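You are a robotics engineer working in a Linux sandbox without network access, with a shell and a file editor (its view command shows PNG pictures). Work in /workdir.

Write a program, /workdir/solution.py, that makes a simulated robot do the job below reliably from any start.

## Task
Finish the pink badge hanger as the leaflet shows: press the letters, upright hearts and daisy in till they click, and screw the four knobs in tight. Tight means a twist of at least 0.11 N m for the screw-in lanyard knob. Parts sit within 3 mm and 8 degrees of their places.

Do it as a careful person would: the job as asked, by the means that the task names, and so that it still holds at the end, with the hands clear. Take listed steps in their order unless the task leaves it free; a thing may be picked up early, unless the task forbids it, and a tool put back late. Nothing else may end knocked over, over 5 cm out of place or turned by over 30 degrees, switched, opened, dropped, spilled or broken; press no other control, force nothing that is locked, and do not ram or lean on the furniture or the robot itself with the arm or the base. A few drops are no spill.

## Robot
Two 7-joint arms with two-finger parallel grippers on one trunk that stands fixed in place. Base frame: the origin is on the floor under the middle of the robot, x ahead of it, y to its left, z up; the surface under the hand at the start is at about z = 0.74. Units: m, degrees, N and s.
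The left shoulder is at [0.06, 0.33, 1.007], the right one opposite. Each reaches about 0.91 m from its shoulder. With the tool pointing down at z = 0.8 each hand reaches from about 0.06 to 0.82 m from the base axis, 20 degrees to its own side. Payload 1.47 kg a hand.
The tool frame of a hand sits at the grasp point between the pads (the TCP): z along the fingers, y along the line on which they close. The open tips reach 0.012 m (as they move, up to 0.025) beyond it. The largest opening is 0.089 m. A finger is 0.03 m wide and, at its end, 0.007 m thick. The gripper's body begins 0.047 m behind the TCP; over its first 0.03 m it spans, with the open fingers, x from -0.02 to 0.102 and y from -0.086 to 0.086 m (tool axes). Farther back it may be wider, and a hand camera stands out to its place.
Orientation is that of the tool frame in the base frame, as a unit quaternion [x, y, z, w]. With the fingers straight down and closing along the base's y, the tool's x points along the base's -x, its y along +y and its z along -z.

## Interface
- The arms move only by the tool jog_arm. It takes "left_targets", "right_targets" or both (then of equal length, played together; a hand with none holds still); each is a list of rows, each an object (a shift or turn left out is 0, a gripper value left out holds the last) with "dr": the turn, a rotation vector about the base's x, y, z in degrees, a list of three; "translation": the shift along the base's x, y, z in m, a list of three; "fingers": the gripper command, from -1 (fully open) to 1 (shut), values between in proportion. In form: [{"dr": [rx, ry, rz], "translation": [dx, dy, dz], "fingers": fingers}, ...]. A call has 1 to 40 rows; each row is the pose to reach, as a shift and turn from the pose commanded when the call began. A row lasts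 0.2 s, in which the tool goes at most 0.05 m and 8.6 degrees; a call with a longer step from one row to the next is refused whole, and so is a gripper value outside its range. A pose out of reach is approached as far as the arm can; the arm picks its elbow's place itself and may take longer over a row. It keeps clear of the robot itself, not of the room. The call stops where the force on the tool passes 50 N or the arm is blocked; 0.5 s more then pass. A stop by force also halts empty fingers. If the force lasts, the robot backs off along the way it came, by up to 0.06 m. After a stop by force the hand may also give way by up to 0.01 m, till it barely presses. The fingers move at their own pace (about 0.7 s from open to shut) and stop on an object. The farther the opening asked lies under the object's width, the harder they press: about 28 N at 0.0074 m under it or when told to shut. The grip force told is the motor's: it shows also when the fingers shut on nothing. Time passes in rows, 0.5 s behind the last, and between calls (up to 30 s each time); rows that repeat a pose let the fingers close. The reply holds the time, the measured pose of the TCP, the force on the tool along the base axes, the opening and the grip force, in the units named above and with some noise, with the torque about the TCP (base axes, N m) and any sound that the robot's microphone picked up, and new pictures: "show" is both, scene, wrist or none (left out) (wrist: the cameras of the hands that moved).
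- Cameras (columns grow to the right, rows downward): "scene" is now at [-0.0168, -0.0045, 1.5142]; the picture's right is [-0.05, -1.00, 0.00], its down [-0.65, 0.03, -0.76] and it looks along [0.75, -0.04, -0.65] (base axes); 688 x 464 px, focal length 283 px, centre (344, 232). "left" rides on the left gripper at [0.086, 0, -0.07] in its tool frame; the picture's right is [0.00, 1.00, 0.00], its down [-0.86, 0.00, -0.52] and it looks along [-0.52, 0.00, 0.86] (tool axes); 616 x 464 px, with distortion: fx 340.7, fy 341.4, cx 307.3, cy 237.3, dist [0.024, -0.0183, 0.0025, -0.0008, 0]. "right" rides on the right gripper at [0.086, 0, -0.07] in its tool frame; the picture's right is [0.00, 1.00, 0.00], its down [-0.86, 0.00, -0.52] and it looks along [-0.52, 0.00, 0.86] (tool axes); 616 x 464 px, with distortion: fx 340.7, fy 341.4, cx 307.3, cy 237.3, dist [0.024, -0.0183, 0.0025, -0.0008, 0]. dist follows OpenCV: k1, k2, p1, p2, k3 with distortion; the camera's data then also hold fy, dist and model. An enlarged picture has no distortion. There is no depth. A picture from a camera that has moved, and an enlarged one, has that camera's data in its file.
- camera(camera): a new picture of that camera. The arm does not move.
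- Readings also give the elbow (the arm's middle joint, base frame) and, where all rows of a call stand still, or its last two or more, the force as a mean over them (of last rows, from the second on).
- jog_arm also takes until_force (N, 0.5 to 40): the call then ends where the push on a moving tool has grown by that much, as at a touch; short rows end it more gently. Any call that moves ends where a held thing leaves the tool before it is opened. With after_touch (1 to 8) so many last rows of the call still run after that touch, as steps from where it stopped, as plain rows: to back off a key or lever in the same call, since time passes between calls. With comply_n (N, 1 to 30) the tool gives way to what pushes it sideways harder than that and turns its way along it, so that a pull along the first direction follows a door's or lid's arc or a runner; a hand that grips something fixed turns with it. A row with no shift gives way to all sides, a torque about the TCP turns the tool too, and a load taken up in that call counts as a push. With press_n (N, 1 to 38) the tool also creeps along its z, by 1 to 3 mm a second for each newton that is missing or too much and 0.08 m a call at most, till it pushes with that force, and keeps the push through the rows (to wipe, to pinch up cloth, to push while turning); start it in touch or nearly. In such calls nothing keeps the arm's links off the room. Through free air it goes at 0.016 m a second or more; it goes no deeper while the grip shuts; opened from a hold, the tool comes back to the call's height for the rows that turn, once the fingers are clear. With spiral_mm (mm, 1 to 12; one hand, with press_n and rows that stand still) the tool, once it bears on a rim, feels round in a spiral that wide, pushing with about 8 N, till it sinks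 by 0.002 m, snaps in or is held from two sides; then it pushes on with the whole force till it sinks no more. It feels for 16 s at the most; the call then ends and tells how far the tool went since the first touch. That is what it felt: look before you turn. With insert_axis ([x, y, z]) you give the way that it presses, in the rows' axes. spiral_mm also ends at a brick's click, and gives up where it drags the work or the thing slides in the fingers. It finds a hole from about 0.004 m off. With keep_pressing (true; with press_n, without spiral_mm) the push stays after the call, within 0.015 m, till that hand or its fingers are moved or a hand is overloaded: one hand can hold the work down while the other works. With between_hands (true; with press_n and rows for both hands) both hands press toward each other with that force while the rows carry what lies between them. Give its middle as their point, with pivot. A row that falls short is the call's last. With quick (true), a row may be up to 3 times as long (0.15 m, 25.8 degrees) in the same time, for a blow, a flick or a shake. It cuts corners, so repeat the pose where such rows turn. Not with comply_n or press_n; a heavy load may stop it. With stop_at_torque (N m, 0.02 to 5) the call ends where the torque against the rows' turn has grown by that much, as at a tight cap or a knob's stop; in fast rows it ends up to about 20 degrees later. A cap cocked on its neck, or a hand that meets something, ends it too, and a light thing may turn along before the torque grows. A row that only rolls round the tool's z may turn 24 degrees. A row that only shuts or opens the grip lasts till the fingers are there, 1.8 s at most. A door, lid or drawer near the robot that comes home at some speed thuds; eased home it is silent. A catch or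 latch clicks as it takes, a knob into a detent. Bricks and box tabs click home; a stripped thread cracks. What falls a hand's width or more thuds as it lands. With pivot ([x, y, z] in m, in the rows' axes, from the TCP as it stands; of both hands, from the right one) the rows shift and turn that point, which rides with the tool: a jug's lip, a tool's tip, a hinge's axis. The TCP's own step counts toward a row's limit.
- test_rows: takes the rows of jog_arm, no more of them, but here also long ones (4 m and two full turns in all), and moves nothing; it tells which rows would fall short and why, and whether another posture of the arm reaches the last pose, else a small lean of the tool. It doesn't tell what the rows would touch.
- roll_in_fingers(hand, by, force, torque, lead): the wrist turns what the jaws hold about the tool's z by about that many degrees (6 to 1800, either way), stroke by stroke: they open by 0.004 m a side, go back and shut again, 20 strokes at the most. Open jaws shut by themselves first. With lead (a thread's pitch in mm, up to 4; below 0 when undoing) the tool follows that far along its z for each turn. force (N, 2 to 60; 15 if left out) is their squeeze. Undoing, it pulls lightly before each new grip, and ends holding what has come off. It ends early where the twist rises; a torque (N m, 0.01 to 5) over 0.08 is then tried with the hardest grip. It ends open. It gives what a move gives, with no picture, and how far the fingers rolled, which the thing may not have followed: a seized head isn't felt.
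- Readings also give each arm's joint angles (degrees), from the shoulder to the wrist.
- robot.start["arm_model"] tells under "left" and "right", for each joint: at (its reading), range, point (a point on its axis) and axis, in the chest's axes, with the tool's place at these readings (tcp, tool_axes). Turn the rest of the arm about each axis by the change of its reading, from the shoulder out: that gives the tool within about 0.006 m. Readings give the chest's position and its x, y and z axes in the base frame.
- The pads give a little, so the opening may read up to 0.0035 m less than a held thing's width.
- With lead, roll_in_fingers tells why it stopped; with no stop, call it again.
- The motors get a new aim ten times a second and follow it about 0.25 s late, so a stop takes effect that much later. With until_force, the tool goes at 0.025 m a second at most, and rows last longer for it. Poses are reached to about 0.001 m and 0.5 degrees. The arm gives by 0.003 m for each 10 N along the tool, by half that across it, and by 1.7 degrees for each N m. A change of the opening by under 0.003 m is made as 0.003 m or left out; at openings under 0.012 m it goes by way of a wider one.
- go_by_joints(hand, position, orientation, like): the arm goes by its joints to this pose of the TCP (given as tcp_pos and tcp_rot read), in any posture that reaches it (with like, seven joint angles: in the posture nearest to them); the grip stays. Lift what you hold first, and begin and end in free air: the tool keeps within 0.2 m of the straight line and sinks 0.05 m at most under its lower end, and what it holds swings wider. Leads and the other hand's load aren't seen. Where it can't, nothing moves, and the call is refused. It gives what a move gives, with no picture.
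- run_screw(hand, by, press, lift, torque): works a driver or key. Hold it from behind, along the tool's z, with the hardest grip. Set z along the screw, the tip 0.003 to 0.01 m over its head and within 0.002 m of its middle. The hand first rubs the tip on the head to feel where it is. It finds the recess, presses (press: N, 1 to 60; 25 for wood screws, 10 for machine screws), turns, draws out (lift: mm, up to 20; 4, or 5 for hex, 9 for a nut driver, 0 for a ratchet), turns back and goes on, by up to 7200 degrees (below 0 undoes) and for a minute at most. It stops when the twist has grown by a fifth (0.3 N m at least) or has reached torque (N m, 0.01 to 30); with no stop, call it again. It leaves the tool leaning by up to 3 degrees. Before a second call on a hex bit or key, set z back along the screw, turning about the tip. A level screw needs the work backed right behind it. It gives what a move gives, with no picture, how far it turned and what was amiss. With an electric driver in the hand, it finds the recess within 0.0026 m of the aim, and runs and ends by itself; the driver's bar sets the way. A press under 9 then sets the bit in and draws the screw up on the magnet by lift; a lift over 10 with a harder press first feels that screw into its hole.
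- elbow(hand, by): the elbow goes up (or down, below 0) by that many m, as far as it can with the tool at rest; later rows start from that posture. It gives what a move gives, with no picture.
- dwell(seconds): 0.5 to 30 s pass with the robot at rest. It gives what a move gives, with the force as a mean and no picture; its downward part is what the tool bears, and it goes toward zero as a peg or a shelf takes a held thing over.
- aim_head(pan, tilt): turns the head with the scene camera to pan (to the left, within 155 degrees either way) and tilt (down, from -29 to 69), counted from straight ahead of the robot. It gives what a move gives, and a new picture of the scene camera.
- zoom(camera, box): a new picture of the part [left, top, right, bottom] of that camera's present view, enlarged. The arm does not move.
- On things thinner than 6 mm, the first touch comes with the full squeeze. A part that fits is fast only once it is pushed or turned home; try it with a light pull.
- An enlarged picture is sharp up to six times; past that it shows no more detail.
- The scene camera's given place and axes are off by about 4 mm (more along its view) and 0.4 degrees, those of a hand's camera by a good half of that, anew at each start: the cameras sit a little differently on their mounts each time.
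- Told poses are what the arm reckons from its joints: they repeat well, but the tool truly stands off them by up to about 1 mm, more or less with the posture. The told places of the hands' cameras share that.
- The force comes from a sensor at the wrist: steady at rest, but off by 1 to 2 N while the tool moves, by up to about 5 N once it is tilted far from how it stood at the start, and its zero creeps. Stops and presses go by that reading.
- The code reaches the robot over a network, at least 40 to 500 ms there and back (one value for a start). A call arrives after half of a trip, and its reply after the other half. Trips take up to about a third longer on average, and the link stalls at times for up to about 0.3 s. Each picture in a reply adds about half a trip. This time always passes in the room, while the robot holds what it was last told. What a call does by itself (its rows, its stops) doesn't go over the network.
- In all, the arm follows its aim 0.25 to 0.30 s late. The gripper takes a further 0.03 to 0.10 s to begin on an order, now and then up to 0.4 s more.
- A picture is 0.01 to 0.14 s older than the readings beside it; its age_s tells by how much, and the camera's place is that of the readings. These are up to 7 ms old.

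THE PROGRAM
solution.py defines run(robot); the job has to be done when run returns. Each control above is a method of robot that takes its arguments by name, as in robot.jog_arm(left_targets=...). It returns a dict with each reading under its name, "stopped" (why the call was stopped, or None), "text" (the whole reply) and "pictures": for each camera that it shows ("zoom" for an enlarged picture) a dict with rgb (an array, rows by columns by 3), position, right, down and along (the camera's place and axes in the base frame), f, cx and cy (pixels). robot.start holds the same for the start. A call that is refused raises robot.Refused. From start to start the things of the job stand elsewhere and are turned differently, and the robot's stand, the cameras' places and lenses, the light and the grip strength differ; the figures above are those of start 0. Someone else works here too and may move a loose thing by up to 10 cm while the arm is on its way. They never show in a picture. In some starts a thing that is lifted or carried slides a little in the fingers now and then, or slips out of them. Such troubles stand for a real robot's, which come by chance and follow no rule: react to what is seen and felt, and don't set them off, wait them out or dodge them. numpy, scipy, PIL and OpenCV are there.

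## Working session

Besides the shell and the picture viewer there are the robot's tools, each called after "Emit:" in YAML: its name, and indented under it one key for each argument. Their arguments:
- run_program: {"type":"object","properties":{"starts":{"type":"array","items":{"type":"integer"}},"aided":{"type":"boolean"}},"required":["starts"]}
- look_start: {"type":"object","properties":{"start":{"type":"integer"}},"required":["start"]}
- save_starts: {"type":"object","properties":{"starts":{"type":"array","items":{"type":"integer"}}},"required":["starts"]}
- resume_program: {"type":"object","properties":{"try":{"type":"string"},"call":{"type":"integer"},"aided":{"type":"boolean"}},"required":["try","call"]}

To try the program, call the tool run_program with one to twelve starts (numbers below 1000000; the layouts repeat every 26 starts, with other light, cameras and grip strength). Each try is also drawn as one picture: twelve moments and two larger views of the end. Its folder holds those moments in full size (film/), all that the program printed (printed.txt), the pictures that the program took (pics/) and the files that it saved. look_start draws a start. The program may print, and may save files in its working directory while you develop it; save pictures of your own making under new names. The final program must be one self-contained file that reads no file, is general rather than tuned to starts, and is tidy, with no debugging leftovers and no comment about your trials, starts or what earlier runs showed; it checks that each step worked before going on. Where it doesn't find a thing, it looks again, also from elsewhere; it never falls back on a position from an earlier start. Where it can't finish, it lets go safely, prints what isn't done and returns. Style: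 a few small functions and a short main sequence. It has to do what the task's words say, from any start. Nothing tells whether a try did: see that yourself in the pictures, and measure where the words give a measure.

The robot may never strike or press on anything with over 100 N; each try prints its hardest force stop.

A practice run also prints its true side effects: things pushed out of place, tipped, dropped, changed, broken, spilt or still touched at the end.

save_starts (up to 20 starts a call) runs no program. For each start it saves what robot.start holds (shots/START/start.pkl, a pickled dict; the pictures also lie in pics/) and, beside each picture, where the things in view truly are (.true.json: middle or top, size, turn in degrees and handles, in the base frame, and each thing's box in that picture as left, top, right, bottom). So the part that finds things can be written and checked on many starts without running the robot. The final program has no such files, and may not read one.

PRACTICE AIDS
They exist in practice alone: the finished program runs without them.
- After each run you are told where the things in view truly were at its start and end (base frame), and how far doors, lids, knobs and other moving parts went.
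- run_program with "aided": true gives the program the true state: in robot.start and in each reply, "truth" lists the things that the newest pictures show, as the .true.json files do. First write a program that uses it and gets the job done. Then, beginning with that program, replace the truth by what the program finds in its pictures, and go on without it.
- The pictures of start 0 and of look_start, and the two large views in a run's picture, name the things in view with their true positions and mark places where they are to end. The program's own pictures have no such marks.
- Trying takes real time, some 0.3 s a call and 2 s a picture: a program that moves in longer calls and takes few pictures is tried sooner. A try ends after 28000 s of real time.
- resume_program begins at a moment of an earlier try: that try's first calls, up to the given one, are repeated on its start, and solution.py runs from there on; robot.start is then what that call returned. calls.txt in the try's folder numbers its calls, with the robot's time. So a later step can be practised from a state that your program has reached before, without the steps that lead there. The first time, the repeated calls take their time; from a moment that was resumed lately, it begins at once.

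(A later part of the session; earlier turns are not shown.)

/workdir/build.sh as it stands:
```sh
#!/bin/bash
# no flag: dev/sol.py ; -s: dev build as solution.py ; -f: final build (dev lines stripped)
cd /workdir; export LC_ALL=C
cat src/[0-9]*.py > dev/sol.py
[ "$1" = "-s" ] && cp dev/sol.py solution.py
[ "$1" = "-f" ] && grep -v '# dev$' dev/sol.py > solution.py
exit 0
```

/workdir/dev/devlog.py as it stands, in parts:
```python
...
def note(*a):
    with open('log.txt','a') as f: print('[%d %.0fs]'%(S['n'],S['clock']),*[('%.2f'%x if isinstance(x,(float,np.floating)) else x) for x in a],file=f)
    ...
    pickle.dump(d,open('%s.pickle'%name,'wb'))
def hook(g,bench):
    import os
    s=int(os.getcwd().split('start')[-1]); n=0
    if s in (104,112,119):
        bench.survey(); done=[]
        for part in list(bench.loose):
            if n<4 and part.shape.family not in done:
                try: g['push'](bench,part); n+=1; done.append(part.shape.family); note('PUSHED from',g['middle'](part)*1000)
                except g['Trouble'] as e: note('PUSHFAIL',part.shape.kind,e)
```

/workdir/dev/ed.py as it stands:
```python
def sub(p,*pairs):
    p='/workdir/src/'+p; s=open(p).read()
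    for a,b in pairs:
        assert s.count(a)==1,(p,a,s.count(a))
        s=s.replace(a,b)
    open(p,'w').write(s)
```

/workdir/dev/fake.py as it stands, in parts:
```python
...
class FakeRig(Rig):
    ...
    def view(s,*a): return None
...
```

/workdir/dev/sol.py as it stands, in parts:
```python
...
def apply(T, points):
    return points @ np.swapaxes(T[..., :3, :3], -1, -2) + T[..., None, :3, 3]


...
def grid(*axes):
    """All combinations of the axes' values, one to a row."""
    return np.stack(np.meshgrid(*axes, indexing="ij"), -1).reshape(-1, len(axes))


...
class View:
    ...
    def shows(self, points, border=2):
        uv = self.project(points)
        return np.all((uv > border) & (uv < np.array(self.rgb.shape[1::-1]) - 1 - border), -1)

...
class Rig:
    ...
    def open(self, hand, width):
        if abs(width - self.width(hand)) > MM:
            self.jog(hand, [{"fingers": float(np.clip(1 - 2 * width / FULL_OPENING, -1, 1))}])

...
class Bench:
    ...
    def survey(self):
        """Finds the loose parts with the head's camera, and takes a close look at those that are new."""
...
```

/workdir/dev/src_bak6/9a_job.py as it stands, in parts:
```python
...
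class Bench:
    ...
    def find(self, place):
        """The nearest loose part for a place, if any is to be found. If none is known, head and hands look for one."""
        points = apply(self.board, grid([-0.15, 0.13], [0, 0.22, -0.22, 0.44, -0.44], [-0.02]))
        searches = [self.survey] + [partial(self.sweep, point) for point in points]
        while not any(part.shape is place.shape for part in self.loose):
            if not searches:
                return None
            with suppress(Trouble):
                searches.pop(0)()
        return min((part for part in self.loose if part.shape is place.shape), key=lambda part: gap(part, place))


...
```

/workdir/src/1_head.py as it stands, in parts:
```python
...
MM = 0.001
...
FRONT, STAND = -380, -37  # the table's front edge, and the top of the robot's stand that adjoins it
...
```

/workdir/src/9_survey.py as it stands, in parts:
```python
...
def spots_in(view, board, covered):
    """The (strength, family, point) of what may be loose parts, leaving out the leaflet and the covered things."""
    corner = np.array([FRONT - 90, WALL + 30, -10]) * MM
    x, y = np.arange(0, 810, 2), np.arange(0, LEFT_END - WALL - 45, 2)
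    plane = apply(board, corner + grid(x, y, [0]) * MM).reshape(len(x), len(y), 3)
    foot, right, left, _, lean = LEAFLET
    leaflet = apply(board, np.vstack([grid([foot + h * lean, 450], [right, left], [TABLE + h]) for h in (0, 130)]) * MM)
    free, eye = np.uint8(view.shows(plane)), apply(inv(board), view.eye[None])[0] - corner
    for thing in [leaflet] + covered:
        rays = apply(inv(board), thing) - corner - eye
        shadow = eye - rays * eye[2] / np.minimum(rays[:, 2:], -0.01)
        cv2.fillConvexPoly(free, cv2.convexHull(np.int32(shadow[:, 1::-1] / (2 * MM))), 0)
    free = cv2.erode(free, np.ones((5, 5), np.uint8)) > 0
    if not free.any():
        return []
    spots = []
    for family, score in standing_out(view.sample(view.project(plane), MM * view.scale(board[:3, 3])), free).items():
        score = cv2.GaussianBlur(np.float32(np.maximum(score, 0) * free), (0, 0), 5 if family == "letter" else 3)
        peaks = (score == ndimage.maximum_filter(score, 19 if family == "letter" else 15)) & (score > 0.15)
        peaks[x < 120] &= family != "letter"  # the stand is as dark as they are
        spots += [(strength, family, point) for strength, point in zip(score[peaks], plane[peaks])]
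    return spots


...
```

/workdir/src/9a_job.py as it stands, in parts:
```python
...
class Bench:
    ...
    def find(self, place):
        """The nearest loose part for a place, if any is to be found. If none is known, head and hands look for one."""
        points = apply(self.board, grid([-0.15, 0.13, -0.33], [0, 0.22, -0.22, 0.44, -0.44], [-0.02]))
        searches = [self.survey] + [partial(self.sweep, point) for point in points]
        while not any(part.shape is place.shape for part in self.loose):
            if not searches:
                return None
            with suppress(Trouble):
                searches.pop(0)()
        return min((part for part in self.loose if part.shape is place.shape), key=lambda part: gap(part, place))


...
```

```bash
cd /workdir/dev && python - <<'EOF'
from ed import sub
sub('9_survey.py',
('''    free, eye = np.uint8(view.shows(plane)), apply(inv(board), view.eye[None])[0] - corner
''','''    off_the_arms = (plane[..., 0] > 0.23) | (abs(plane[..., 1]) < 0.23)
    free, eye = np.uint8(view.shows(plane) & off_the_arms), apply(inv(board), view.eye[None])[0] - corner
'''))
sub('9a_job.py',
('grid([-0.15, 0.13, -0.33], [0, 0.22, -0.22, 0.44, -0.44], [-0.02]))','grid([-0.15, 0.13], [0, 0.22, -0.22, 0.44, -0.44], [-0.02]))'),
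('''        searches = [self.survey] + [partial(self.sweep, point) for point in points]
''','''        stand = np.array([self.board[0, 3] + FRONT * MM, 0, points[0, 2]])
        searches = [self.survey] + [partial(self.sweep, point) for point in (*points, stand)]
'''))
EOF
cd .. && ./build.sh && cat dev/stress.py && sed -n 1,200p dev/fake.py | cut -c1-220
```

```text
from fake import *
sol.MOST_TRIES=8
def case(seed):
    r=np.random.default_rng(seed); board=pose(p=[0.557,r.uniform(-0.225,-0.025),0.768]); k=r.choice(13); kind=PLACES[k][0]; sh=shape_of(kind)
    places=[Part(shape_of(kd), board @ pose(p=np.array([x, y, 0]) * MM)) for kd, x, y in PLACES]; room=Room(board,places[:k])
    while True:
        ups=rests(sh); u=ups[r.integers(len(ups))]; R=turn(2,r.uniform(0,6.3))@facing(u).T
        p=np.array([r.uniform(0.24,0.82),board[1,3]+r.uniform(-0.53,0.53),0.9]); part=drop_on(room,Part(sh,pose(R,p)))
        pts=outline(part); ground=pts[:,2]-room.above(pts)
        if np.ptp(ground)<1e-4 and ground[0]<0.77: return board,places,k,part
if __name__=='__main__':
  for seed in range(int(sys.argv[1]),int(sys.argv[2])):
    board,places,k,part=case(seed); LOG.clear(); t=time.time()
    rig=FakeRig(parked_q(Room(board,[]))); bench=FakeBench(rig,board,[part]); bench.fixed=places[:k]; bench.furnish()
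    with contextlib.redirect_stdout(io.StringIO()): ok=install(bench,places[k])
    n=sum(l.startswith('MOVE') for l in LOG); d=sum(l.startswith('DRAG') for l in LOG); tr=dict(collections.Counter(l[8:70] for l in LOG if l.startswith('TROUBLE')))
    print(seed,'OK' if ok else 'FAIL',part.shape.kind,'x %.3f y-c %.3f z %.3f c %.3f'%(*(middle(part)-[0,board[1,3],0]),board[1,3]),'tilt',int(tilt(part.pose)),'moves',n,'drags',d,'short',rig.short,'%.0fs'%(time.time()-t),tr or '',flush=True)
    open('/tmp/stress%d.log'%seed,'w').write('\n'.join(LOG))
"""kinematic stand-in for the robot: runs the real planning/travel code against a known layout"""
import sys,glob,pickle,time,collections,io,contextlib
import sol
from ds import *
LOG=[]
def lognote(*a): LOG.append(' '.join('%.2f'%x if isinstance(x,(float,np.floating)) else str(x) for x in a))
sol.note=lognote; sol.trace=lambda *a:None; sol.keep=lambda *a,**k:''; sol.dump=lambda *a,**k:None
def track(hand,q,T):
    for _ in range(30):
        Ts=forward(hand,q+np.vstack([np.zeros(7),1e-5*np.eye(7)]))[0]
        e=np.r_[T[:3,3]-Ts[0,:3,3],0.3*rotvec(T[:3,:3]@Ts[0,:3,:3].T)]
        if norm(e)<1e-5: break
        J=np.c_[(Ts[1:,:3,3]-Ts[0,:3,3]),0.3*rotvec(Ts[1:,:3,:3]@Ts[0,:3,:3].T)].T/1e-5
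        q=np.clip(q+J.T@np.linalg.solve(J@J.T+1e-5*np.eye(6),e),*LIMITS)
    return q,norm(e)
class FakeRig(Rig):
    def __init__(s,q):
        s.q=dict(q); s.w=dict.fromkeys(SIDE,FULL_OPENING); s.load=dict.fromkeys(SIDE,NOTHING); s.parked=set(); s.heard=''; s.state=collections.defaultdict(float); s.calls=0; s.grab=0.02; s.short=0
    def tool(s,h): return forward(h,s.q[h])[0]
    def joints(s,h): return s.q[h]
    def width(s,h): return s.w[h]
    def view(s,*a): return None
    def call(s,control,**a):
        s.calls+=1
        if control=='go_by_joints': s.q[a['hand']]=np.array(a['like'])*DEG
        elif control=='jog_arm':
            h='left' if 'left_targets' in a else 'right'; T=s.tool(h)
            for r in a[h+'_targets']:
                if 'fingers' in r: s.w[h]=FULL_OPENING*(1-r['fingers'])/2 if r['fingers']<1 else s.grab
                if 'dr' in r:
                    s.q[h],e=track(h,s.q[h],pose(Rotation.from_rotvec(np.array(r['dr'])*DEG).as_matrix()@T[:3,:3],T[:3,3]+r['translation']))
                    if e>0.002: s.short+=1; lognote('SHORT',e,s.q[h]/DEG); return 'fell short'
        return None
def rests(shape):
    centre=shape.corner+np.argwhere(shape.solid).mean(0)*shape.CELL; hull=ConvexHull(shape.points-centre); corners=hull.points[hull.vertices]
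    nudges=np.vstack([turn(2,np.arange(16)*np.pi/8)@turn(1,l*DEG)@UP for l in (3,6,10)]); ups=[]
    for *d,level in hull.equations[np.argsort(-hull.equations[:,3])]:
        u=-np.array(d)
        if (corners@facing(u)@-nudges.T).max(0).min()>-level*(1 if shape.rings else 0.99) and all(np.max(shape.twins[:,:3,:3]@u@v)<0.97 for v in ups): ups.append(u)
    return ups
rests=lru_cache(None)(rests)
def drop_on(room,part):
    return Part(part.shape,shifted(part.pose,-room.above(outline(part)).min()*UP))
def settle(part,room):
    up=part.pose[2,:3]; ups=[t[:3,:3]@u for u in rests(part.shape) for t in part.shape.twins]
    if up[2]>0.6 and part.shape.rings: ups=[u for u in ups if u[2]>0.6]
    u=max(ups,key=lambda u:u@up); w=part.pose[:3,:3]@u; ax=np.cross(w,UP); R=Rotation.from_rotvec(unit(ax)*np.arccos(np.clip(w[2],-1,1))).as_matrix()@part.pose[:3,:3]
    return drop_on(room,Part(part.shape,pose(R,middle(part)-R@part.shape.centre)))
class FakeBench(Bench):
    def __init__(s,rig,board,parts): s.rig,s.board,s.loose,s.fixed=rig,board,list(parts),[]; s.loose=[s.grounded(p) for p in parts]; s.furnish(); s.left=None; s.gone=[]
    def forget(s,part): Bench.forget(s,part); s.gone=[part]
    def survey(s): s.rig.park(*SIDE)
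    def sweep(s,p): pass
    def inspect(s,family,point):
        h=s.rig.look_at(SIDE,point,CLOSE_UP); a=RANDOM.uniform(0,6.3); s.rig.look_at([h],point,CLOSE_UP,np.array([.7*np.cos(a),.7*np.sin(a),-1]))
        if s.left is not None: p=settle(s.left,s.rig.room); s.left=None; s.record(p); return p
        return None if any(norm(middle(p)-point)<0.01 for p in s.gone) else True
_let_go,_pick=sol.let_go,sol.pick
def let_go(bench,hand,held):
    p=_let_go(bench,hand,held); bench.left=p if p.pose[0,3]<0.47 else None; return p
def pick(bench,part,hand,grip): bench.rig.grab=np.ptp(apply(inv(grip),part.shape.points)[:,1]); lognote('PICK',part.shape.kind,middle(part),int(tilt(part.pose))); return _pick(bench,part,hand,grip)
def insert(bench,hand,held,place,views): bench.rig.shift(hand,-0.022*UP); return True
def feel(rig,place,part):
    rig.grab=0
    try: return _feel(rig,place,part)
    except Lost: return next(iter(set(SIDE)-rig.parked)),0
_feel=sol.feel_top
def press_home(rig,place,part,clicks): feel(rig,place,part); return True
def screw_home(bench,place,knob): bench.rig.grab=0.025; h,held=sol.grip_knob(bench.rig,place,knob); _let_go(bench,h,held); feel(bench.rig,place,knob)
sol.let_go,sol.pick,sol.insert,sol.press_home,sol.screw_home=let_go,pick,insert,press_home,screw_home
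sol.look_down=lambda rig,hand,part,in_hole=False:part
sol.see_held=lambda rig,hand,held:(held,True)
_drag=sol.push
def drag(bench,part):
    bench.rig.grab=0; ins=bench.inspect
    def inspect(family,point):
        bench.furnish(); bench.left=Part(part.shape,shifted(part.pose,point-middle(part))); return ins(family,point)
    bench.inspect=inspect
    try: _drag(bench,part)
    finally: del bench.inspect
sol.push=drag
def parked_q(room):
    q={}
    for h in SIDE:
        Q,c=postures(h,pose(turn(2,SIDE[h]*np.pi/2)@turn(0,np.pi),[0.33,0.43 if h=='left' else room.wall+0.25,1.0]),room,1,0); q[h]=Q[c.argmin()]
    return q
def play(board,parts,look=True):
    LOG.clear(); rig=FakeRig(parked_q(Room(board,parts))); bench=FakeBench(rig,board,parts); failed=[]
    for p in sorted(parts,key=lambda p:-p.pose[1,3]) if look else []:
        try: bench.inspect(p.shape.family,middle(p))
        except Trouble as e: lognote('TROUBLE look',e,middle(p))
    with contextlib.redirect_stdout(io.StringIO()):
        for place in bench.places():
            if not any(p.shape is place.shape for p in bench.loose): continue
            if install(bench,place): bench.record(place,fixed=True)
            else: failed.append(place.shape.kind)
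    return failed,rig
def layouts():
    return pickle.load(open('/workdir/dev/layouts.pickle','rb'))
if __name__=='__main__':
    sol.MOST_TRIES=6; L=layouts()
    for s in (map(int,sys.argv[1:]) if sys.argv[1:] else sorted(L)):
        t=time.time(); board,parts=L[s]; failed,rig=play(board,[Part(shape_of(k),T) for k,T in parts])
        print(s,'parts',len(parts),'failed',failed,'moves',sum(l.startswith('MOVE') for l in LOG),'calls',rig.calls,'short',rig.short,'%.0fs'%(time.time()-t),dict(collections.Counter(l[8:70] for l in LOG if l.startswith(
        open('/tmp/fake%d.log'%s,'w').write('\n'.join(LOG))
```

```bash
cd /workdir/dev && sed -e 's/p=np.array(\[r.uniform(0.24,0.82),board\[1,3\]+r.uniform(-0.53,0.53),0.9\])/p=np.array([r.uniform(0.11,0.25),r.uniform(-0.22,0.22),0.9])/' -e 's/k=r.choice(13)/k=r.choice([6,7,8,9,10,11,12])/' stress.py > stress2.py && (python stress2.py 0 14 > /tmp/s_a.txt 2>&1 & python stress2.py 14 28 > /tmp/s_b.txt 2>&1; wait); cat /tmp/s_a.txt /tmp/s_b.txt | cut -c1-200
```

```text
0 OK knob x 0.091 y-c 0.230 z 0.742 c -0.098 tilt 83 moves 2 drags 0 short 0 7s 
1 OK knob x 0.243 y-c 0.040 z 0.771 c -0.123 tilt 0 moves 1 drags 0 short 0 1s 
2 OK heart x 0.120 y-c 0.223 z 0.740 c -0.173 tilt 90 moves 2 drags 0 short 0 29s 
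3 OK heart x 0.139 y-c 0.310 z 0.740 c -0.208 tilt 90 moves 1 drags 0 short 0 16s 
4 OK knob x 0.121 y-c 0.084 z 0.753 c -0.036 tilt 180 moves 2 drags 0 short 0 7s 
5 OK heart x 0.155 y-c -0.132 z 0.742 c -0.064 tilt 50 moves 1 drags 0 short 0 3s 
6 OK knob x 0.162 y-c 0.332 z 0.753 c -0.117 tilt 180 moves 2 drags 0 short 0 6s 
7 OK knob x 0.142 y-c 0.012 z 0.762 c -0.100 tilt 0 moves 1 drags 0 short 0 1s 
8 OK heart x 0.222 y-c 0.318 z 0.751 c -0.160 tilt 50 moves 1 drags 0 short 0 3s 
9 OK knob x 0.236 y-c 0.159 z 0.751 c -0.051 tilt 83 moves 1 drags 0 short 0 1s 
10 OK heart x 0.128 y-c 0.045 z 0.744 c -0.034 tilt 90 moves 2 drags 0 short 0 18s 
11 OK knob x 0.114 y-c 0.044 z 0.753 c -0.199 tilt 180 moves 2 drags 0 short 0 6s 
12 OK knob x 0.135 y-c 0.109 z 0.762 c -0.175 tilt 0 moves 1 drags 0 short 0 1s 
13 OK knob x 0.147 y-c -0.134 z 0.762 c -0.052 tilt 0 moves 1 drags 0 short 0 1s 
14 OK knob x 0.230 y-c 0.121 z 0.762 c -0.059 tilt 180 moves 2 drags 0 short 0 6s 
15 OK knob x 0.116 y-c 0.118 z 0.762 c -0.086 tilt 0 moves 1 drags 0 short 0 1s 
16 OK knob x 0.159 y-c 0.165 z 0.753 c -0.112 tilt 180 moves 2 drags 0 short 0 6s 
17 OK heart x 0.201 y-c 0.157 z 0.749 c -0.056 tilt 90 moves 1 drags 0 short 0 14s 
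18 OK heart x 0.123 y-c 0.347 z 0.742 c -0.145 tilt 50 moves 1 drags 0 short 0 3s 
19 OK daisy x 0.118 y-c 0.058 z 0.747 c -0.141 tilt 0 moves 1 drags 0 short 0 1s 
20 OK heart x 0.243 y-c 0.251 z 0.749 c -0.169 tilt 90 moves 2 drags 0 short 0 29s 
21 OK daisy x 0.124 y-c 0.133 z 0.746 c -0.069 tilt 90 moves 1 drags 0 short 0 1s 
22 OK knob x 0.214 y-c -0.028 z 0.751 c -0.152 tilt 83 moves 1 drags 0 short 0 1s 
23 OK daisy x 0.121 y-c 0.149 z 0.746 c -0.086 tilt 90 moves 2 drags 0 short 0 5s 
24 OK knob x 0.122 y-c 0.266 z 0.753 c -0.159 tilt 180 moves 2 drags 0 short 0 6s 
25 OK knob x 0.157 y-c -0.047 z 0.742 c -0.193 tilt 83 moves 1 drags 0 short 0 1s 
26 OK knob x 0.134 y-c 0.151 z 0.753 c -0.127 tilt 180 moves 2 drags 0 short 0 7s 
27 OK heart x 0.151 y-c 0.271 z 0.740 c -0.085 tilt 90 moves 2 drags 0 short 0 31s 
```

```bash
cd /workdir/dev && python - <<'EOF'
s=open('devlog.py').read(); s=s[:s.index('def hook(')]+'''def hook(g,bench):
    import os
    s=int(os.getcwd().split('start')[-1]); r=np.random.default_rng(s)
    if s in (142,144,146,148,150,152):
        bench.survey(); spot=g['free_spot']
        for fam,y in (('heart',r.uniform(0.03,0.16)),('daisy' if s==150 else 'knob',-r.uniform(0.03,0.16))):
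            part=next((p for p in bench.loose if p.shape.kind==fam),None)
            if part is None: continue
            at=np.array([r.uniform(0.115,0.175),y,bench.board[2,3]-0.037]); g['free_spot']=lambda room:at; bench.inspect=lambda *a:True
            try: g['clear_away'](bench,part); note('HIDDEN',fam,at*1000)
            except g['Trouble'] as e:
                note('HIDEFAIL',fam,e); g['free_spot']=spot; del bench.inspect; g['recover'](bench,part,e); continue
            g['free_spot']=spot; del bench.inspect
'''
open('devlog.py','w').write(s)
EOF
cd .. && ./build.sh -s
```

```text
(no output)
```

Emit:
run_program:
  starts: [142,143,144,145,146,147,148,149,150,151,152,153]

```text
start 142: the program ran to its end; ended at 2510 s after 1159 calls; force stops 0; side effects: none; picture: runs/020_start142/film.png
truly, at the start (base frame, m): pegged letter b middle [0.481, 0.059, 0.762], turned -20.0 degrees; pegged letter a middle [0.527, -0.512, 0.763], turned 180.0 degrees; pegged letter d middle [0.734, -0.426, 0.757], turned 153.0 degrees; pegged letter g middle [0.737, -0.015, 0.76], turned -24.0 degrees; pegged letter e middle [0.567, 0.138, 0.763], turned -90.0 degrees; pegged letter s middle [0.442, -0.372, 0.755], turned 96.0 degrees; wooden heart middle [0.752, 0.056, 0.759], turned 132.0 degrees; wooden heart middle [0.726, -0.368, 0.759], turned 150.0 degrees; wooden daisy middle [0.63, 0.188, 0.751], turned 6.0 degrees; screw-in lanyard knob middle [0.751, 0.182, 0.755], turned 25.0 degrees; screw-in lanyard knob middle [0.735, -0.117, 0.76], turned 95.0 degrees; screw-in lanyard knob middle [0.662, -0.148, 0.76], turned 150.0 degrees; screw-in lanyard knob middle [0.671, -0.098, 0.76], turned 166.0 degrees; drilled pink plaque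 middle [0.557, -0.225, 0.759], turned -90.0 degrees; badge hanger work board middle [0.602, -0.225, 0.75], turned -90.0 degrees; fabric paint middle [0.474, 0.54, 0.831], turned -90.0 degrees
truly, at the end (base frame, m): pegged letter b middle [0.584, -0.096, 0.77], turned -90.0 degrees; pegged letter a middle [0.584, -0.149, 0.77], turned -90.0 degrees; pegged letter d middle [0.584, -0.198, 0.77], turned -90.0 degrees; pegged letter g middle [0.584, -0.25, 0.77], turned -90.0 degrees; pegged letter e middle [0.584, -0.3, 0.77], turned -90.0 degrees; pegged letter s middle [0.584, -0.353, 0.77], turned -90.0 degrees; wooden heart middle [0.584, -0.053, 0.77], turned -91.0 degrees; wooden daisy middle [0.52, -0.225, 0.771], turned -135.0 degrees; screw-in lanyard knob middle [0.52, -0.365, 0.786], turned 0.0 degrees; screw-in lanyard knob middle [0.52, -0.29, 0.786], turned -92.0 degrees; screw-in lanyard knob middle [0.52, -0.085, 0.786], turned -89.0 degrees; screw-in lanyard knob middle [0.52, -0.16, 0.786], turned 61.0 degrees; fabric paint middle [0.474, 0.54, 0.831], turned -90.0 degrees; folded painted t-shirt middle [0.502, 0.545, 0.771], turned -89.0 degrees; folded painted t-shirt middle [0.494, 0.537, 0.75], turned -91.0 degrees
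G: the G isn't where it was; looking again
knob: the knob didn't come up; looking again
knob: the knob didn't come up; looking again
knob: the knob didn't come up; looking again
knob: the fingers can't get at the knob; looking again
knob: the knob didn't come up; looking again
knob: go_by_joints was refused: it found no way there; nothing moved; looking again
knob: the knob didn't come up; looking again
knob: the fingers can't get at the knob; looking again
knob: the knob didn't come up; looking again
Not done: heart

start 143: the program ran to its end; ended at 2065 s after 775 calls; force stops 0; side effects: none; picture: runs/020_start143/film.png
truly, at the start (base frame, m): pegged letter b middle [0.612, 0.063, 0.763], turned -90.0 degrees; pegged letter a middle [0.527, -0.512, 0.763], turned 180.0 degrees; pegged letter d middle [0.738, -0.465, 0.758], turned -94.0 degrees; pegged letter g middle [0.762, 0.121, 0.754], turned -146.0 degrees; pegged letter e middle [0.447, -0.149, 0.751], turned 0.0 degrees; pegged letter s middle [0.459, -0.491, 0.76], turned -3.0 degrees; wooden heart middle [0.483, 0.147, 0.759], turned 125.0 degrees; wooden heart middle [0.576, -0.648, 0.749], turned -35.0 degrees; wooden daisy middle [0.732, -0.088, 0.76], turned -16.0 degrees; screw-in lanyard knob middle [0.675, -0.06, 0.76], turned -142.0 degrees; screw-in lanyard knob middle [0.397, -0.254, 0.751], turned -15.0 degrees; screw-in lanyard knob middle [0.675, -0.401, 0.76], turned -4.0 degrees; screw-in lanyard knob middle [0.74, -0.368, 0.76], turned -36.0 degrees; drilled pink plaque middle [0.557, -0.225, 0.759], turned -90.0 degrees; badge hanger work board middle [0.602, -0.225, 0.75], turned -90.0 degrees
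truly, at the end (base frame, m): pegged letter b middle [0.583, -0.098, 0.77], turned -89.0 degrees; pegged letter a middle [0.583, -0.151, 0.77], turned -90.0 degrees; pegged letter d middle [0.583, -0.2, 0.77], turned -90.0 degrees; pegged letter g middle [0.583, -0.252, 0.77], turned -90.0 degrees; pegged letter e middle [0.583, -0.302, 0.77], turned -89.0 degrees; pegged letter s middle [0.583, -0.355, 0.77], turned 90.0 degrees; wooden heart middle [0.583, -0.055, 0.77], turned -90.0 degrees; wooden heart middle [0.583, -0.399, 0.77], turned -94.0 degrees; wooden daisy middle [0.519, -0.227, 0.771], turned 0.0 degrees; screw-in lanyard knob middle [0.519, -0.087, 0.786], turned 110.0 degrees; screw-in lanyard knob middle [0.519, -0.162, 0.786], turned 75.0 degrees; screw-in lanyard knob middle [0.519, -0.292, 0.786], turned -116.0 degrees; screw-in lanyard knob middle [0.519, -0.367, 0.786], turned 108.0 degrees; fabric paint middle [0.474, 0.54, 0.831], turned -90.0 degrees; folded painted t-shirt middle [0.502, 0.545, 0.771], turned -89.0 degrees; folded painted t-shirt middle [0.494, 0.537, 0.75], turned -91.0 degrees
solution.py:1063: RuntimeWarning: invalid value encountered in sqrt
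  narrow, wide = np.sqrt(np.linalg.eigvalsh(np.cov(points[:, :2].T, aweights=weight)))
All parts have clicked in and all knobs are tight.

start 144: the program ran to its end; ended at 2415 s after 1109 calls; force stops 0; side effects: none; picture: runs/020_start144/film.png
truly, at the start (base frame, m): pegged letter b middle [0.474, 0.329, 0.758], turned 23.0 degrees; pegged letter a middle [0.414, -0.355, 0.749], turned 43.0 degrees; pegged letter d middle [0.582, -0.484, 0.757], turned 80.0 degrees; pegged letter g middle [0.753, 0.289, 0.756], turned -115.0 degrees; pegged letter e middle [0.766, 0.204, 0.751], turned -157.0 degrees; pegged letter s middle [0.677, -0.311, 0.76], turned 91.0 degrees; wooden heart middle [0.624, 0.336, 0.749], turned -118.0 degrees; wooden heart middle [0.513, -0.489, 0.75], turned -115.0 degrees; wooden daisy middle [0.47, 0.225, 0.76], turned 25.0 degrees; screw-in lanyard knob middle [0.766, 0.041, 0.755], turned -18.0 degrees; screw-in lanyard knob middle [0.721, -0.262, 0.76], turned -127.0 degrees; screw-in lanyard knob middle [0.443, -0.074, 0.756], turned 159.0 degrees; screw-in lanyard knob middle [0.747, -0.47, 0.756], turned -22.0 degrees; drilled pink plaque middle [0.557, -0.075, 0.759], turned -90.0 degrees; badge hanger work board middle [0.602, -0.075, 0.75], turned -90.0 degrees
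truly, at the end (base frame, m): pegged letter b middle [0.584, 0.053, 0.77], turned -90.0 degrees; pegged letter a middle [0.584, 0.0, 0.77], turned -90.0 degrees; pegged letter d middle [0.584, -0.049, 0.77], turned -90.0 degrees; pegged letter g middle [0.584, -0.101, 0.77], turned -90.0 degrees; pegged letter e middle [0.584, -0.151, 0.77], turned -90.0 degrees; pegged letter s middle [0.584, -0.204, 0.77], turned 90.0 degrees; wooden heart middle [0.584, 0.096, 0.77], turned -90.0 degrees; wooden heart middle [0.584, -0.248, 0.77], turned -90.0 degrees; wooden daisy middle [0.52, -0.076, 0.771], turned -45.0 degrees; screw-in lanyard knob middle [0.52, 0.064, 0.786], turned 147.0 degrees; screw-in lanyard knob middle [0.52, -0.011, 0.786], turned -56.0 degrees; screw-in lanyard knob middle [0.52, -0.216, 0.786], turned -117.0 degrees; screw-in lanyard knob middle [0.52, -0.141, 0.786], turned 65.0 degrees; folded painted t-shirt middle [0.502, 0.695, 0.771], turned -89.0 degrees; folded painted t-shirt middle [0.494, 0.687, 0.75], turned -91.0 degrees
heart: the heart isn't in the fingers; looking again
heart: the heart isn't in the fingers; looking again
All parts have clicked in and all knobs are tight.

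start 145: the program ran to its end; ended at 2148 s after 766 calls; force stops 0; side effects: none; picture: runs/020_start145/film.png
truly, at the start (base frame, m): pegged letter b middle [0.57, 0.236, 0.753], turned 88.0 degrees; pegged letter a middle [0.514, -0.594, 0.766], turned -9.0 degrees; pegged letter d middle [0.433, -0.426, 0.752], turned 138.0 degrees; pegged letter g middle [0.434, 0.006, 0.757], turned 5.0 degrees; pegged letter e middle [0.726, -0.007, 0.757], turned 179.0 degrees; wooden heart middle [0.415, 0.143, 0.749], turned -97.0 degrees; wooden heart middle [0.414, -0.391, 0.751], turned -94.0 degrees; wooden daisy middle [0.713, 0.072, 0.759], turned 48.0 degrees; screw-in lanyard knob middle [0.433, -0.072, 0.755], turned -132.0 degrees; screw-in lanyard knob middle [0.739, 0.176, 0.76], turned 132.0 degrees; screw-in lanyard knob middle [0.743, -0.151, 0.76], turned 10.0 degrees; screw-in lanyard knob middle [0.702, -0.395, 0.76], turned 34.0 degrees; drilled pink plaque middle [0.557, -0.175, 0.759], turned -90.0 degrees; badge hanger work board middle [0.602, -0.175, 0.75], turned -90.0 degrees
truly, at the end (base frame, m): pegged letter b middle [0.584, -0.046, 0.77], turned -90.0 degrees; pegged letter a middle [0.584, -0.099, 0.77], turned -90.0 degrees; pegged letter d middle [0.584, -0.148, 0.77], turned -90.0 degrees; pegged letter g middle [0.584, -0.2, 0.77], turned -90.0 degrees; pegged letter e middle [0.584, -0.25, 0.77], turned -89.0 degrees; pegged letter s middle [0.584, -0.303, 0.77], turned -90.0 degrees; wooden heart middle [0.584, -0.003, 0.77], turned -89.0 degrees; wooden heart middle [0.584, -0.347, 0.77], turned -92.0 degrees; wooden daisy middle [0.52, -0.175, 0.771], turned 0.0 degrees; screw-in lanyard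 knob middle [0.52, -0.035, 0.786], turned -69.0 degrees; screw-in lanyard knob middle [0.52, -0.315, 0.786], turned -92.0 degrees; screw-in lanyard knob middle [0.52, -0.11, 0.786], turned -85.0 degrees; screw-in lanyard knob middle [0.52, -0.24, 0.786], turned -127.0 degrees; fabric paint middle [0.474, 0.59, 0.831], turned -90.0 degrees; folded painted t-shirt middle [0.502, 0.595, 0.771], turned -89.0 degrees; folded painted t-shirt middle [0.494, 0.587, 0.75], turned -91.0 degrees
All parts have clicked in and all knobs are tight.

start 146: the program ran to its end; ended at 2410 s after 1031 calls; force stops 0; side effects: none; picture: runs/020_start146/film.png
truly, at the start (base frame, m): pegged letter b middle [0.612, 0.213, 0.763], turned -90.0 degrees; pegged letter a middle [0.705, -0.317, 0.759], turned 7.0 degrees; pegged letter d middle [0.61, -0.362, 0.763], turned 0.0 degrees; pegged letter g middle [0.445, 0.252, 0.756], turned 100.0 degrees; pegged letter e middle [0.727, 0.154, 0.761], turned 169.0 degrees; pegged letter s middle [0.445, -0.309, 0.755], turned 69.0 degrees; wooden heart middle [0.717, 0.086, 0.759], turned 137.0 degrees; wooden heart middle [0.477, -0.403, 0.759], turned -78.0 degrees; wooden daisy middle [0.606, 0.333, 0.75], turned -29.0 degrees; screw-in lanyard knob middle [0.666, 0.014, 0.76], turned 152.0 degrees; screw-in lanyard knob middle [0.733, -0.241, 0.76], turned -23.0 degrees; screw-in lanyard knob middle [0.672, -0.079, 0.76], turned -82.0 degrees; drilled pink plaque middle [0.557, -0.075, 0.759], turned -90.0 degrees; badge hanger work board middle [0.602, -0.075, 0.75], turned -90.0 degrees
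truly, at the end (base frame, m): pegged letter b middle [0.585, 0.053, 0.77], turned -90.0 degrees; pegged letter a middle [0.584, 0.001, 0.77], turned -90.0 degrees; pegged letter d middle [0.585, -0.049, 0.77], turned -90.0 degrees; pegged letter g middle [0.585, -0.101, 0.77], turned -89.0 degrees; pegged letter e middle [0.585, -0.151, 0.77], turned -90.0 degrees; pegged letter s middle [0.585, -0.203, 0.77], turned 90.0 degrees; wooden heart middle [0.584, -0.248, 0.77], turned -88.0 degrees; wooden heart middle [0.584, 0.096, 0.77], turned -91.0 degrees; wooden daisy middle [0.521, -0.076, 0.771], turned -135.0 degrees; screw-in lanyard knob middle [0.521, -0.141, 0.786], turned -31.0 degrees; screw-in lanyard knob middle [0.521, -0.011, 0.786], turned -78.0 degrees; screw-in lanyard knob middle [0.521, 0.064, 0.786], turned 79.0 degrees; screw-in lanyard knob middle [0.521, -0.216, 0.786], turned 105.0 degrees; folded painted t-shirt middle [0.502, 0.695, 0.771], turned -89.0 degrees; folded painted t-shirt middle [0.494, 0.687, 0.75], turned -91.0 degrees
heart: the heart didn't come up; looking again
heart: the heart isn't in the fingers; looking again
heart: the heart isn't in the fingers; looking again
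All parts have clicked in and all knobs are tight.

start 147: the program ran to its end; ended at 1960 s after 778 calls; force stops 0; side effects: none; picture: runs/020_start147/film.png
truly, at the start (base frame, m): pegged letter a middle [0.644, -0.425, 0.76], turned -24.0 degrees; pegged letter d middle [0.492, -0.418, 0.762], turned 78.0 degrees; pegged letter g middle [0.722, 0.183, 0.76], turned 62.0 degrees; pegged letter e middle [0.451, 0.27, 0.757], turned -104.0 degrees; pegged letter s middle [0.754, -0.292, 0.76], turned -169.0 degrees; wooden heart middle [0.795, 0.247, 0.751], turned -119.0 degrees; wooden heart middle [0.7, -0.193, 0.759], turned 70.0 degrees; wooden daisy middle [0.443, 0.135, 0.76], turned 20.0 degrees; screw-in lanyard knob middle [0.67, -0.118, 0.76], turned 43.0 degrees; screw-in lanyard knob middle [0.73, -0.149, 0.76], turned 10.0 degrees; screw-in lanyard knob middle [0.718, 0.113, 0.76], turned 74.0 degrees; screw-in lanyard knob middle [0.464, -0.298, 0.76], turned 76.0 degrees; drilled pink plaque middle [0.557, -0.025, 0.759], turned -90.0 degrees; badge hanger work board middle [0.602, -0.025, 0.75], turned -90.0 degrees
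truly, at the end (base frame, m): pegged letter b middle [0.584, 0.104, 0.77], turned -90.0 degrees; pegged letter a middle [0.583, 0.051, 0.77], turned -90.0 degrees; pegged letter d middle [0.584, 0.002, 0.77], turned -90.0 degrees; pegged letter g middle [0.583, -0.05, 0.77], turned -90.0 degrees; pegged letter e middle [0.583, -0.1, 0.77], turned -89.0 degrees; pegged letter s middle [0.583, -0.153, 0.77], turned -90.0 degrees; wooden heart middle [0.583, 0.147, 0.77], turned -89.0 degrees; wooden heart middle [0.583, -0.197, 0.77], turned -89.0 degrees; wooden daisy middle [0.52, -0.025, 0.771], turned 45.0 degrees; screw-in lanyard knob middle [0.52, 0.04, 0.786], turned -83.0 degrees; screw-in lanyard knob middle [0.519, -0.165, 0.786], turned 128.0 degrees; screw-in lanyard knob middle [0.52, 0.115, 0.786], turned -175.0 degrees; screw-in lanyard knob middle [0.52, -0.09, 0.786], turned -76.0 degrees; fabric paint middle [0.474, 0.74, 0.831], turned -90.0 degrees; folded painted t-shirt middle [0.502, 0.745, 0.771], turned -89.0 degrees; folded painted t-shirt middle [0.494, 0.737, 0.75], turned -91.0 degrees
All parts have clicked in and all knobs are tight.

start 148: the program ran to its end; ended at 2156 s after 976 calls; force stops 0; side effects: none; picture: runs/020_start148/film.png
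truly, at the start (base frame, m): pegged letter b middle [0.435, 0.14, 0.753], turned -95.0 degrees; pegged letter a middle [0.527, -0.412, 0.763], turned 180.0 degrees; pegged letter d middle [0.764, -0.424, 0.753], turned 83.0 degrees; pegged letter g middle [0.739, 0.09, 0.76], turned -86.0 degrees; pegged letter e middle [0.567, 0.238, 0.763], turned -90.0 degrees; pegged letter s middle [0.449, -0.455, 0.755], turned -65.0 degrees; wooden heart middle [0.751, 0.233, 0.759], turned 121.0 degrees; wooden heart middle [0.754, -0.584, 0.751], turned 175.0 degrees; wooden daisy middle [0.46, 0.217, 0.76], turned 35.0 degrees; screw-in lanyard knob middle [0.555, 0.392, 0.751], turned -32.0 degrees; screw-in lanyard knob middle [0.425, -0.208, 0.751], turned -175.0 degrees; screw-in lanyard knob middle [0.688, -0.305, 0.76], turned -43.0 degrees; screw-in lanyard knob middle [0.743, -0.106, 0.761], turned -103.0 degrees; drilled pink plaque middle [0.557, -0.125, 0.759], turned -90.0 degrees; badge hanger work board middle [0.602, -0.125, 0.75], turned -90.0 degrees
truly, at the end (base frame, m): pegged letter b middle [0.584, 0.002, 0.77], turned -90.0 degrees; pegged letter a middle [0.584, -0.051, 0.77], turned -90.0 degrees; pegged letter d middle [0.584, -0.1, 0.77], turned -90.0 degrees; pegged letter g middle [0.584, -0.152, 0.77], turned -90.0 degrees; pegged letter e middle [0.584, -0.202, 0.77], turned -90.0 degrees; pegged letter s middle [0.584, -0.255, 0.77], turned 90.0 degrees; wooden heart middle [0.583, 0.045, 0.77], turned -89.0 degrees; wooden daisy middle [0.52, -0.127, 0.771], turned 90.0 degrees; screw-in lanyard knob middle [0.52, -0.267, 0.786], turned -25.0 degrees; screw-in lanyard knob middle [0.52, 0.013, 0.786], turned -96.0 degrees; screw-in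 lanyard knob middle [0.52, -0.192, 0.786], turned 148.0 degrees; screw-in lanyard knob middle [0.52, -0.062, 0.786], turned -75.0 degrees; fabric paint middle [0.474, 0.64, 0.831], turned -90.0 degrees; folded painted t-shirt middle [0.502, 0.645, 0.771], turned -89.0 degrees; folded painted t-shirt middle [0.494, 0.637, 0.75], turned -91.0 degrees
D: the right arm has no free way; looking again
Not done: heart

start 149: the program ran to its end; ended at 2037 s after 770 calls; force stops 0; side effects: none; picture: runs/020_start149/film.png
truly, at the start (base frame, m): pegged letter b middle [0.721, 0.202, 0.757], turned -103.0 degrees; pegged letter a middle [0.469, -0.32, 0.758], turned 92.0 degrees; pegged letter d middle [0.61, -0.312, 0.763], turned 0.0 degrees; pegged letter g middle [0.698, 0.133, 0.76], turned -97.0 degrees; pegged letter e middle [0.442, 0.294, 0.753], turned 177.0 degrees; pegged letter s middle [0.467, -0.393, 0.759], turned 22.0 degrees; wooden heart middle [0.595, 0.405, 0.753], turned -9.0 degrees; wooden heart middle [0.671, -0.227, 0.759], turned 137.0 degrees; wooden daisy middle [0.771, 0.285, 0.75], turned 84.0 degrees; screw-in lanyard knob middle [0.66, 0.057, 0.76], turned 180.0 degrees; screw-in lanyard knob middle [0.756, -0.297, 0.756], turned -49.0 degrees; screw-in lanyard knob middle [0.448, -0.084, 0.76], turned -124.0 degrees; screw-in lanyard knob middle [0.662, -0.145, 0.76], turned -53.0 degrees; drilled pink plaque middle [0.557, -0.025, 0.759], turned -90.0 degrees; badge hanger work board middle [0.602, -0.025, 0.75], turned -90.0 degrees
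truly, at the end (base frame, m): pegged letter b middle [0.584, 0.103, 0.77], turned -89.0 degrees; pegged letter a middle [0.584, 0.051, 0.77], turned -90.0 degrees; pegged letter d middle [0.584, 0.001, 0.77], turned -90.0 degrees; pegged letter g middle [0.584, -0.051, 0.77], turned -90.0 degrees; pegged letter e middle [0.584, -0.101, 0.77], turned -90.0 degrees; pegged letter s middle [0.584, -0.153, 0.77], turned -90.0 degrees; wooden heart middle [0.584, 0.146, 0.77], turned -92.0 degrees; wooden heart middle [0.584, -0.198, 0.77], turned -87.0 degrees; wooden daisy middle [0.52, -0.026, 0.771], turned -45.0 degrees; screw-in lanyard knob middle [0.52, 0.114, 0.786], turned -163.0 degrees; screw-in lanyard knob middle [0.52, -0.166, 0.786], turned 125.0 degrees; screw-in lanyard knob middle [0.52, 0.039, 0.786], turned -66.0 degrees; screw-in lanyard knob middle [0.52, -0.091, 0.786], turned 89.0 degrees; fabric paint middle [0.474, 0.74, 0.831], turned -90.0 degrees; folded painted t-shirt middle [0.502, 0.745, 0.771], turned -89.0 degrees; folded painted t-shirt middle [0.494, 0.737, 0.75], turned -91.0 degrees
All parts have clicked in and all knobs are tight.

start 150: the program ran to its end; ended at 2627 s after 1397 calls; force stops 0; side effects: badge heart0 on the floor; picture: runs/020_start150/film.png
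truly, at the start (base frame, m): pegged letter b middle [0.735, -0.012, 0.757], turned -146.0 degrees; pegged letter a middle [0.475, -0.605, 0.761], turned -134.0 degrees; pegged letter d middle [0.766, -0.495, 0.753], turned -3.0 degrees; pegged letter g middle [0.442, 0.068, 0.755], turned 149.0 degrees; pegged letter e middle [0.506, 0.183, 0.757], turned -135.0 degrees; pegged letter s middle [0.467, -0.495, 0.76], turned -10.0 degrees; wooden heart middle [0.652, 0.137, 0.763], turned -90.0 degrees; wooden heart middle [0.6, -0.647, 0.749], turned -3.0 degrees; wooden daisy middle [0.64, 0.22, 0.751], turned -15.0 degrees; screw-in lanyard knob middle [0.73, -0.396, 0.76], turned 158.0 degrees; screw-in lanyard knob middle [0.659, -0.243, 0.76], turned -174.0 degrees; screw-in lanyard knob middle [0.674, -0.07, 0.76], turned 110.0 degrees; screw-in lanyard knob middle [0.73, -0.128, 0.76], turned -163.0 degrees; drilled pink plaque middle [0.557, -0.225, 0.759], turned -90.0 degrees; badge hanger work board middle [0.602, -0.225, 0.75], turned -90.0 degrees; badge hanger leaflet middle [0.885, -0.215, 0.873], turned -91.0 degrees
truly, at the end (base frame, m): pegged letter b middle [0.585, -0.096, 0.77], turned -90.0 degrees; pegged letter a middle [0.585, -0.149, 0.77], turned -90.0 degrees; pegged letter d middle [0.585, -0.198, 0.77], turned -90.0 degrees; pegged letter g middle [0.585, -0.251, 0.77], turned -90.0 degrees; pegged letter e middle [0.585, -0.3, 0.77], turned -90.0 degrees; pegged letter s middle [0.585, -0.353, 0.77], turned -90.0 degrees; wooden heart middle [0.585, -0.053, 0.77], turned -90.0 degrees; wooden daisy middle [0.521, -0.225, 0.771], turned 44.0 degrees; screw-in lanyard knob middle [0.521, -0.29, 0.786], turned 139.0 degrees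; screw-in lanyard knob middle [0.521, -0.16, 0.786], turned 78.0 degrees; screw-in lanyard knob middle [0.521, -0.085, 0.786], turned -166.0 degrees; screw-in lanyard knob middle [0.521, -0.365, 0.786], turned -135.0 degrees; fabric paint middle [0.474, 0.54, 0.831], turned -90.0 degrees; folded painted t-shirt middle [0.502, 0.545, 0.771], turned -89.0 degrees; folded painted t-shirt middle [0.494, 0.537, 0.75], turned -91.0 degrees
daisy: go_by_joints was refused: it found no way there; nothing moved; looking again
daisy: go_by_joints was refused: it found no way there; nothing moved; looking again
daisy: go_by_joints was refused: it found no way there; nothing moved; looking again
daisy: go_by_joints was refused: it found no way there; nothing moved; looking again
daisy: go_by_joints was refused: it found no way there; nothing moved; looking again
daisy: go_by_joints was refused: it found no way there; nothing moved; looking again
daisy: the daisy isn't in the fingers; looking again
daisy: go_by_joints was refused: it found no way there; nothing moved; looking again
Not done: heart

start 151: the program ran to its end; ended at 2050 s after 787 calls; force stops 0; side effects: none; picture: runs/020_start151/film.png
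truly, at the start (base frame, m): pegged letter b middle [0.483, 0.252, 0.762], turned -2.0 degrees; pegged letter a middle [0.442, -0.443, 0.755], turned -41.0 degrees; pegged letter d middle [0.748, -0.501, 0.756], turned 145.0 degrees; pegged letter g middle [0.746, 0.18, 0.761], turned 115.0 degrees; pegged letter e middle [0.438, 0.101, 0.751], turned 43.0 degrees; pegged letter s middle [0.529, -0.538, 0.751], turned -86.0 degrees; wooden heart middle [0.673, 0.037, 0.759], turned 177.0 degrees; wooden heart middle [0.679, -0.362, 0.758], turned -168.0 degrees; wooden daisy middle [0.73, 0.247, 0.759], turned 12.0 degrees; screw-in lanyard knob middle [0.75, 0.016, 0.76], turned -52.0 degrees; screw-in lanyard knob middle [0.663, -0.095, 0.76], turned -61.0 degrees; screw-in lanyard knob middle [0.456, 0.029, 0.76], turned -11.0 degrees; screw-in lanyard knob middle [0.742, -0.287, 0.76], turned 35.0 degrees; drilled pink plaque middle [0.557, -0.125, 0.759], turned -90.0 degrees; badge hanger work board middle [0.602, -0.125, 0.75], turned -90.0 degrees; fabric paint middle [0.474, 0.64, 0.831], turned -90.0 degrees
truly, at the end (base frame, m): pegged letter b middle [0.582, 0.003, 0.77], turned -90.0 degrees; pegged letter a middle [0.582, -0.049, 0.77], turned -90.0 degrees; pegged letter d middle [0.582, -0.099, 0.77], turned -90.0 degrees; pegged letter g middle [0.582, -0.151, 0.77], turned -90.0 degrees; pegged letter e middle [0.583, -0.201, 0.77], turned -90.0 degrees; pegged letter s middle [0.583, -0.253, 0.77], turned 90.0 degrees; wooden heart middle [0.582, 0.046, 0.77], turned -89.0 degrees; wooden heart middle [0.583, -0.298, 0.77], turned -91.0 degrees; wooden daisy middle [0.518, -0.126, 0.771], turned -90.0 degrees; screw-in lanyard knob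 middle [0.519, -0.266, 0.786], turned 93.0 degrees; screw-in lanyard knob middle [0.518, -0.061, 0.786], turned 115.0 degrees; screw-in lanyard knob middle [0.518, 0.014, 0.786], turned 52.0 degrees; screw-in lanyard knob middle [0.519, -0.191, 0.786], turned -91.0 degrees; fabric paint middle [0.474, 0.64, 0.831], turned -90.0 degrees; folded painted t-shirt middle [0.502, 0.645, 0.771], turned -89.0 degrees; folded painted t-shirt middle [0.494, 0.637, 0.75], turned -91.0 degrees
All parts have clicked in and all knobs are tight.

start 152: the program ran to its end; ended at 2421 s after 1088 calls; force stops 0; side effects: none; picture: runs/020_start152/film.png
truly, at the start (base frame, m): pegged letter b middle [0.726, 0.084, 0.757], turned -47.0 degrees; pegged letter a middle [0.448, -0.398, 0.755], turned 89.0 degrees; pegged letter d middle [0.483, -0.533, 0.756], turned 72.0 degrees; pegged letter g middle [0.468, 0.193, 0.76], turned 53.0 degrees; pegged letter e middle [0.772, 0.216, 0.754], turned -74.0 degrees; pegged letter s middle [0.567, -0.487, 0.763], turned -90.0 degrees; wooden heart middle [0.749, -0.005, 0.759], turned -99.0 degrees; wooden daisy middle [0.532, 0.293, 0.756], turned 180.0 degrees; screw-in lanyard knob middle [0.754, -0.129, 0.758], turned 77.0 degrees; screw-in lanyard knob middle [0.375, 0.05, 0.751], turned 7.0 degrees; screw-in lanyard knob middle [0.676, -0.341, 0.76], turned 118.0 degrees; screw-in lanyard knob middle [0.729, -0.218, 0.76], turned 32.0 degrees; drilled pink plaque middle [0.557, -0.125, 0.759], turned -90.0 degrees; badge hanger work board middle [0.602, -0.125, 0.75], turned -90.0 degrees
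truly, at the end (base frame, m): pegged letter b middle [0.584, 0.003, 0.77], turned -90.0 degrees; pegged letter a middle [0.584, -0.05, 0.77], turned -90.0 degrees; pegged letter d middle [0.584, -0.099, 0.77], turned -89.0 degrees; pegged letter g middle [0.584, -0.151, 0.77], turned -90.0 degrees; pegged letter e middle [0.584, -0.201, 0.77], turned -90.0 degrees; pegged letter s middle [0.585, -0.254, 0.77], turned 90.0 degrees; wooden heart middle [0.584, -0.298, 0.77], turned -88.0 degrees; wooden heart middle [0.584, 0.046, 0.77], turned -90.0 degrees; wooden daisy middle [0.52, -0.127, 0.771], turned 45.0 degrees; screw-in lanyard knob middle [0.521, -0.267, 0.786], turned 95.0 degrees; screw-in lanyard knob middle [0.52, 0.013, 0.786], turned -62.0 degrees; screw-in lanyard knob middle [0.52, -0.192, 0.786], turned 114.0 degrees; screw-in lanyard knob middle [0.52, -0.062, 0.786], turned -81.0 degrees; fabric paint middle [0.474, 0.64, 0.831], turned -90.0 degrees; folded painted t-shirt middle [0.502, 0.645, 0.771], turned -89.0 degrees; folded painted t-shirt middle [0.494, 0.637, 0.75], turned -91.0 degrees
heart: no grip will do for the heart; looking again
heart: the heart isn't in the fingers; looking again
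heart: the heart didn't come up; looking again
heart: the heart isn't in the fingers; looking again
All parts have clicked in and all knobs are tight.

start 153: the program ran to its end; ended at 1920 s after 808 calls; force stops 0; side effects: none; picture: runs/020_start153/film.png
truly, at the start (base frame, m): pegged letter b middle [0.612, 0.063, 0.763], turned -90.0 degrees; pegged letter d middle [0.713, -0.391, 0.757], turned -73.0 degrees; pegged letter g middle [0.475, 0.182, 0.755], turned 147.0 degrees; pegged letter e middle [0.485, 0.088, 0.762], turned 52.0 degrees; pegged letter s middle [0.469, -0.612, 0.756], turned -166.0 degrees; wooden heart middle [0.734, -0.127, 0.759], turned 9.0 degrees; wooden heart middle [0.468, -0.545, 0.759], turned -85.0 degrees; wooden daisy middle [0.731, 0.087, 0.759], turned -141.0 degrees; screw-in lanyard knob middle [0.668, -0.175, 0.76], turned -159.0 degrees; screw-in lanyard knob middle [0.725, -0.03, 0.76], turned -148.0 degrees; screw-in lanyard knob middle [0.673, -0.271, 0.76], turned 54.0 degrees; screw-in lanyard knob middle [0.753, -0.187, 0.76], turned -38.0 degrees; drilled pink plaque middle [0.557, -0.225, 0.759], turned -90.0 degrees; badge hanger work board middle [0.602, -0.225, 0.75], turned -90.0 degrees
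truly, at the end (base frame, m): pegged letter b middle [0.585, -0.095, 0.77], turned -89.0 degrees; pegged letter a middle [0.585, -0.148, 0.77], turned -90.0 degrees; pegged letter d middle [0.585, -0.197, 0.77], turned -90.0 degrees; pegged letter g middle [0.585, -0.249, 0.77], turned -90.0 degrees; pegged letter e middle [0.585, -0.299, 0.77], turned -90.0 degrees; pegged letter s middle [0.584, -0.352, 0.77], turned 90.0 degrees; wooden heart middle [0.585, -0.052, 0.77], turned -91.0 degrees; wooden heart middle [0.584, -0.396, 0.77], turned -90.0 degrees; wooden daisy middle [0.521, -0.224, 0.771], turned 135.0 degrees; screw-in lanyard knob middle [0.521, -0.084, 0.786], turned 28.0 degrees; screw-in lanyard knob middle [0.52, -0.364, 0.786], turned -91.0 degrees; screw-in lanyard knob middle [0.521, -0.159, 0.786], turned -110.0 degrees; screw-in lanyard knob middle [0.521, -0.289, 0.786], turned -63.0 degrees; fabric paint middle [0.474, 0.54, 0.831], turned -90.0 degrees; folded painted t-shirt middle [0.502, 0.545, 0.771], turned -89.0 degrees; folded painted t-shirt middle [0.494, 0.537, 0.75], turned -91.0 degrees
heart: the arm didn't get there: stopped in row 2 (left hand): the held thing left the tool; the commanded pose is now the measured one; looking again
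All parts have clicked in and all knobs are tight.
```

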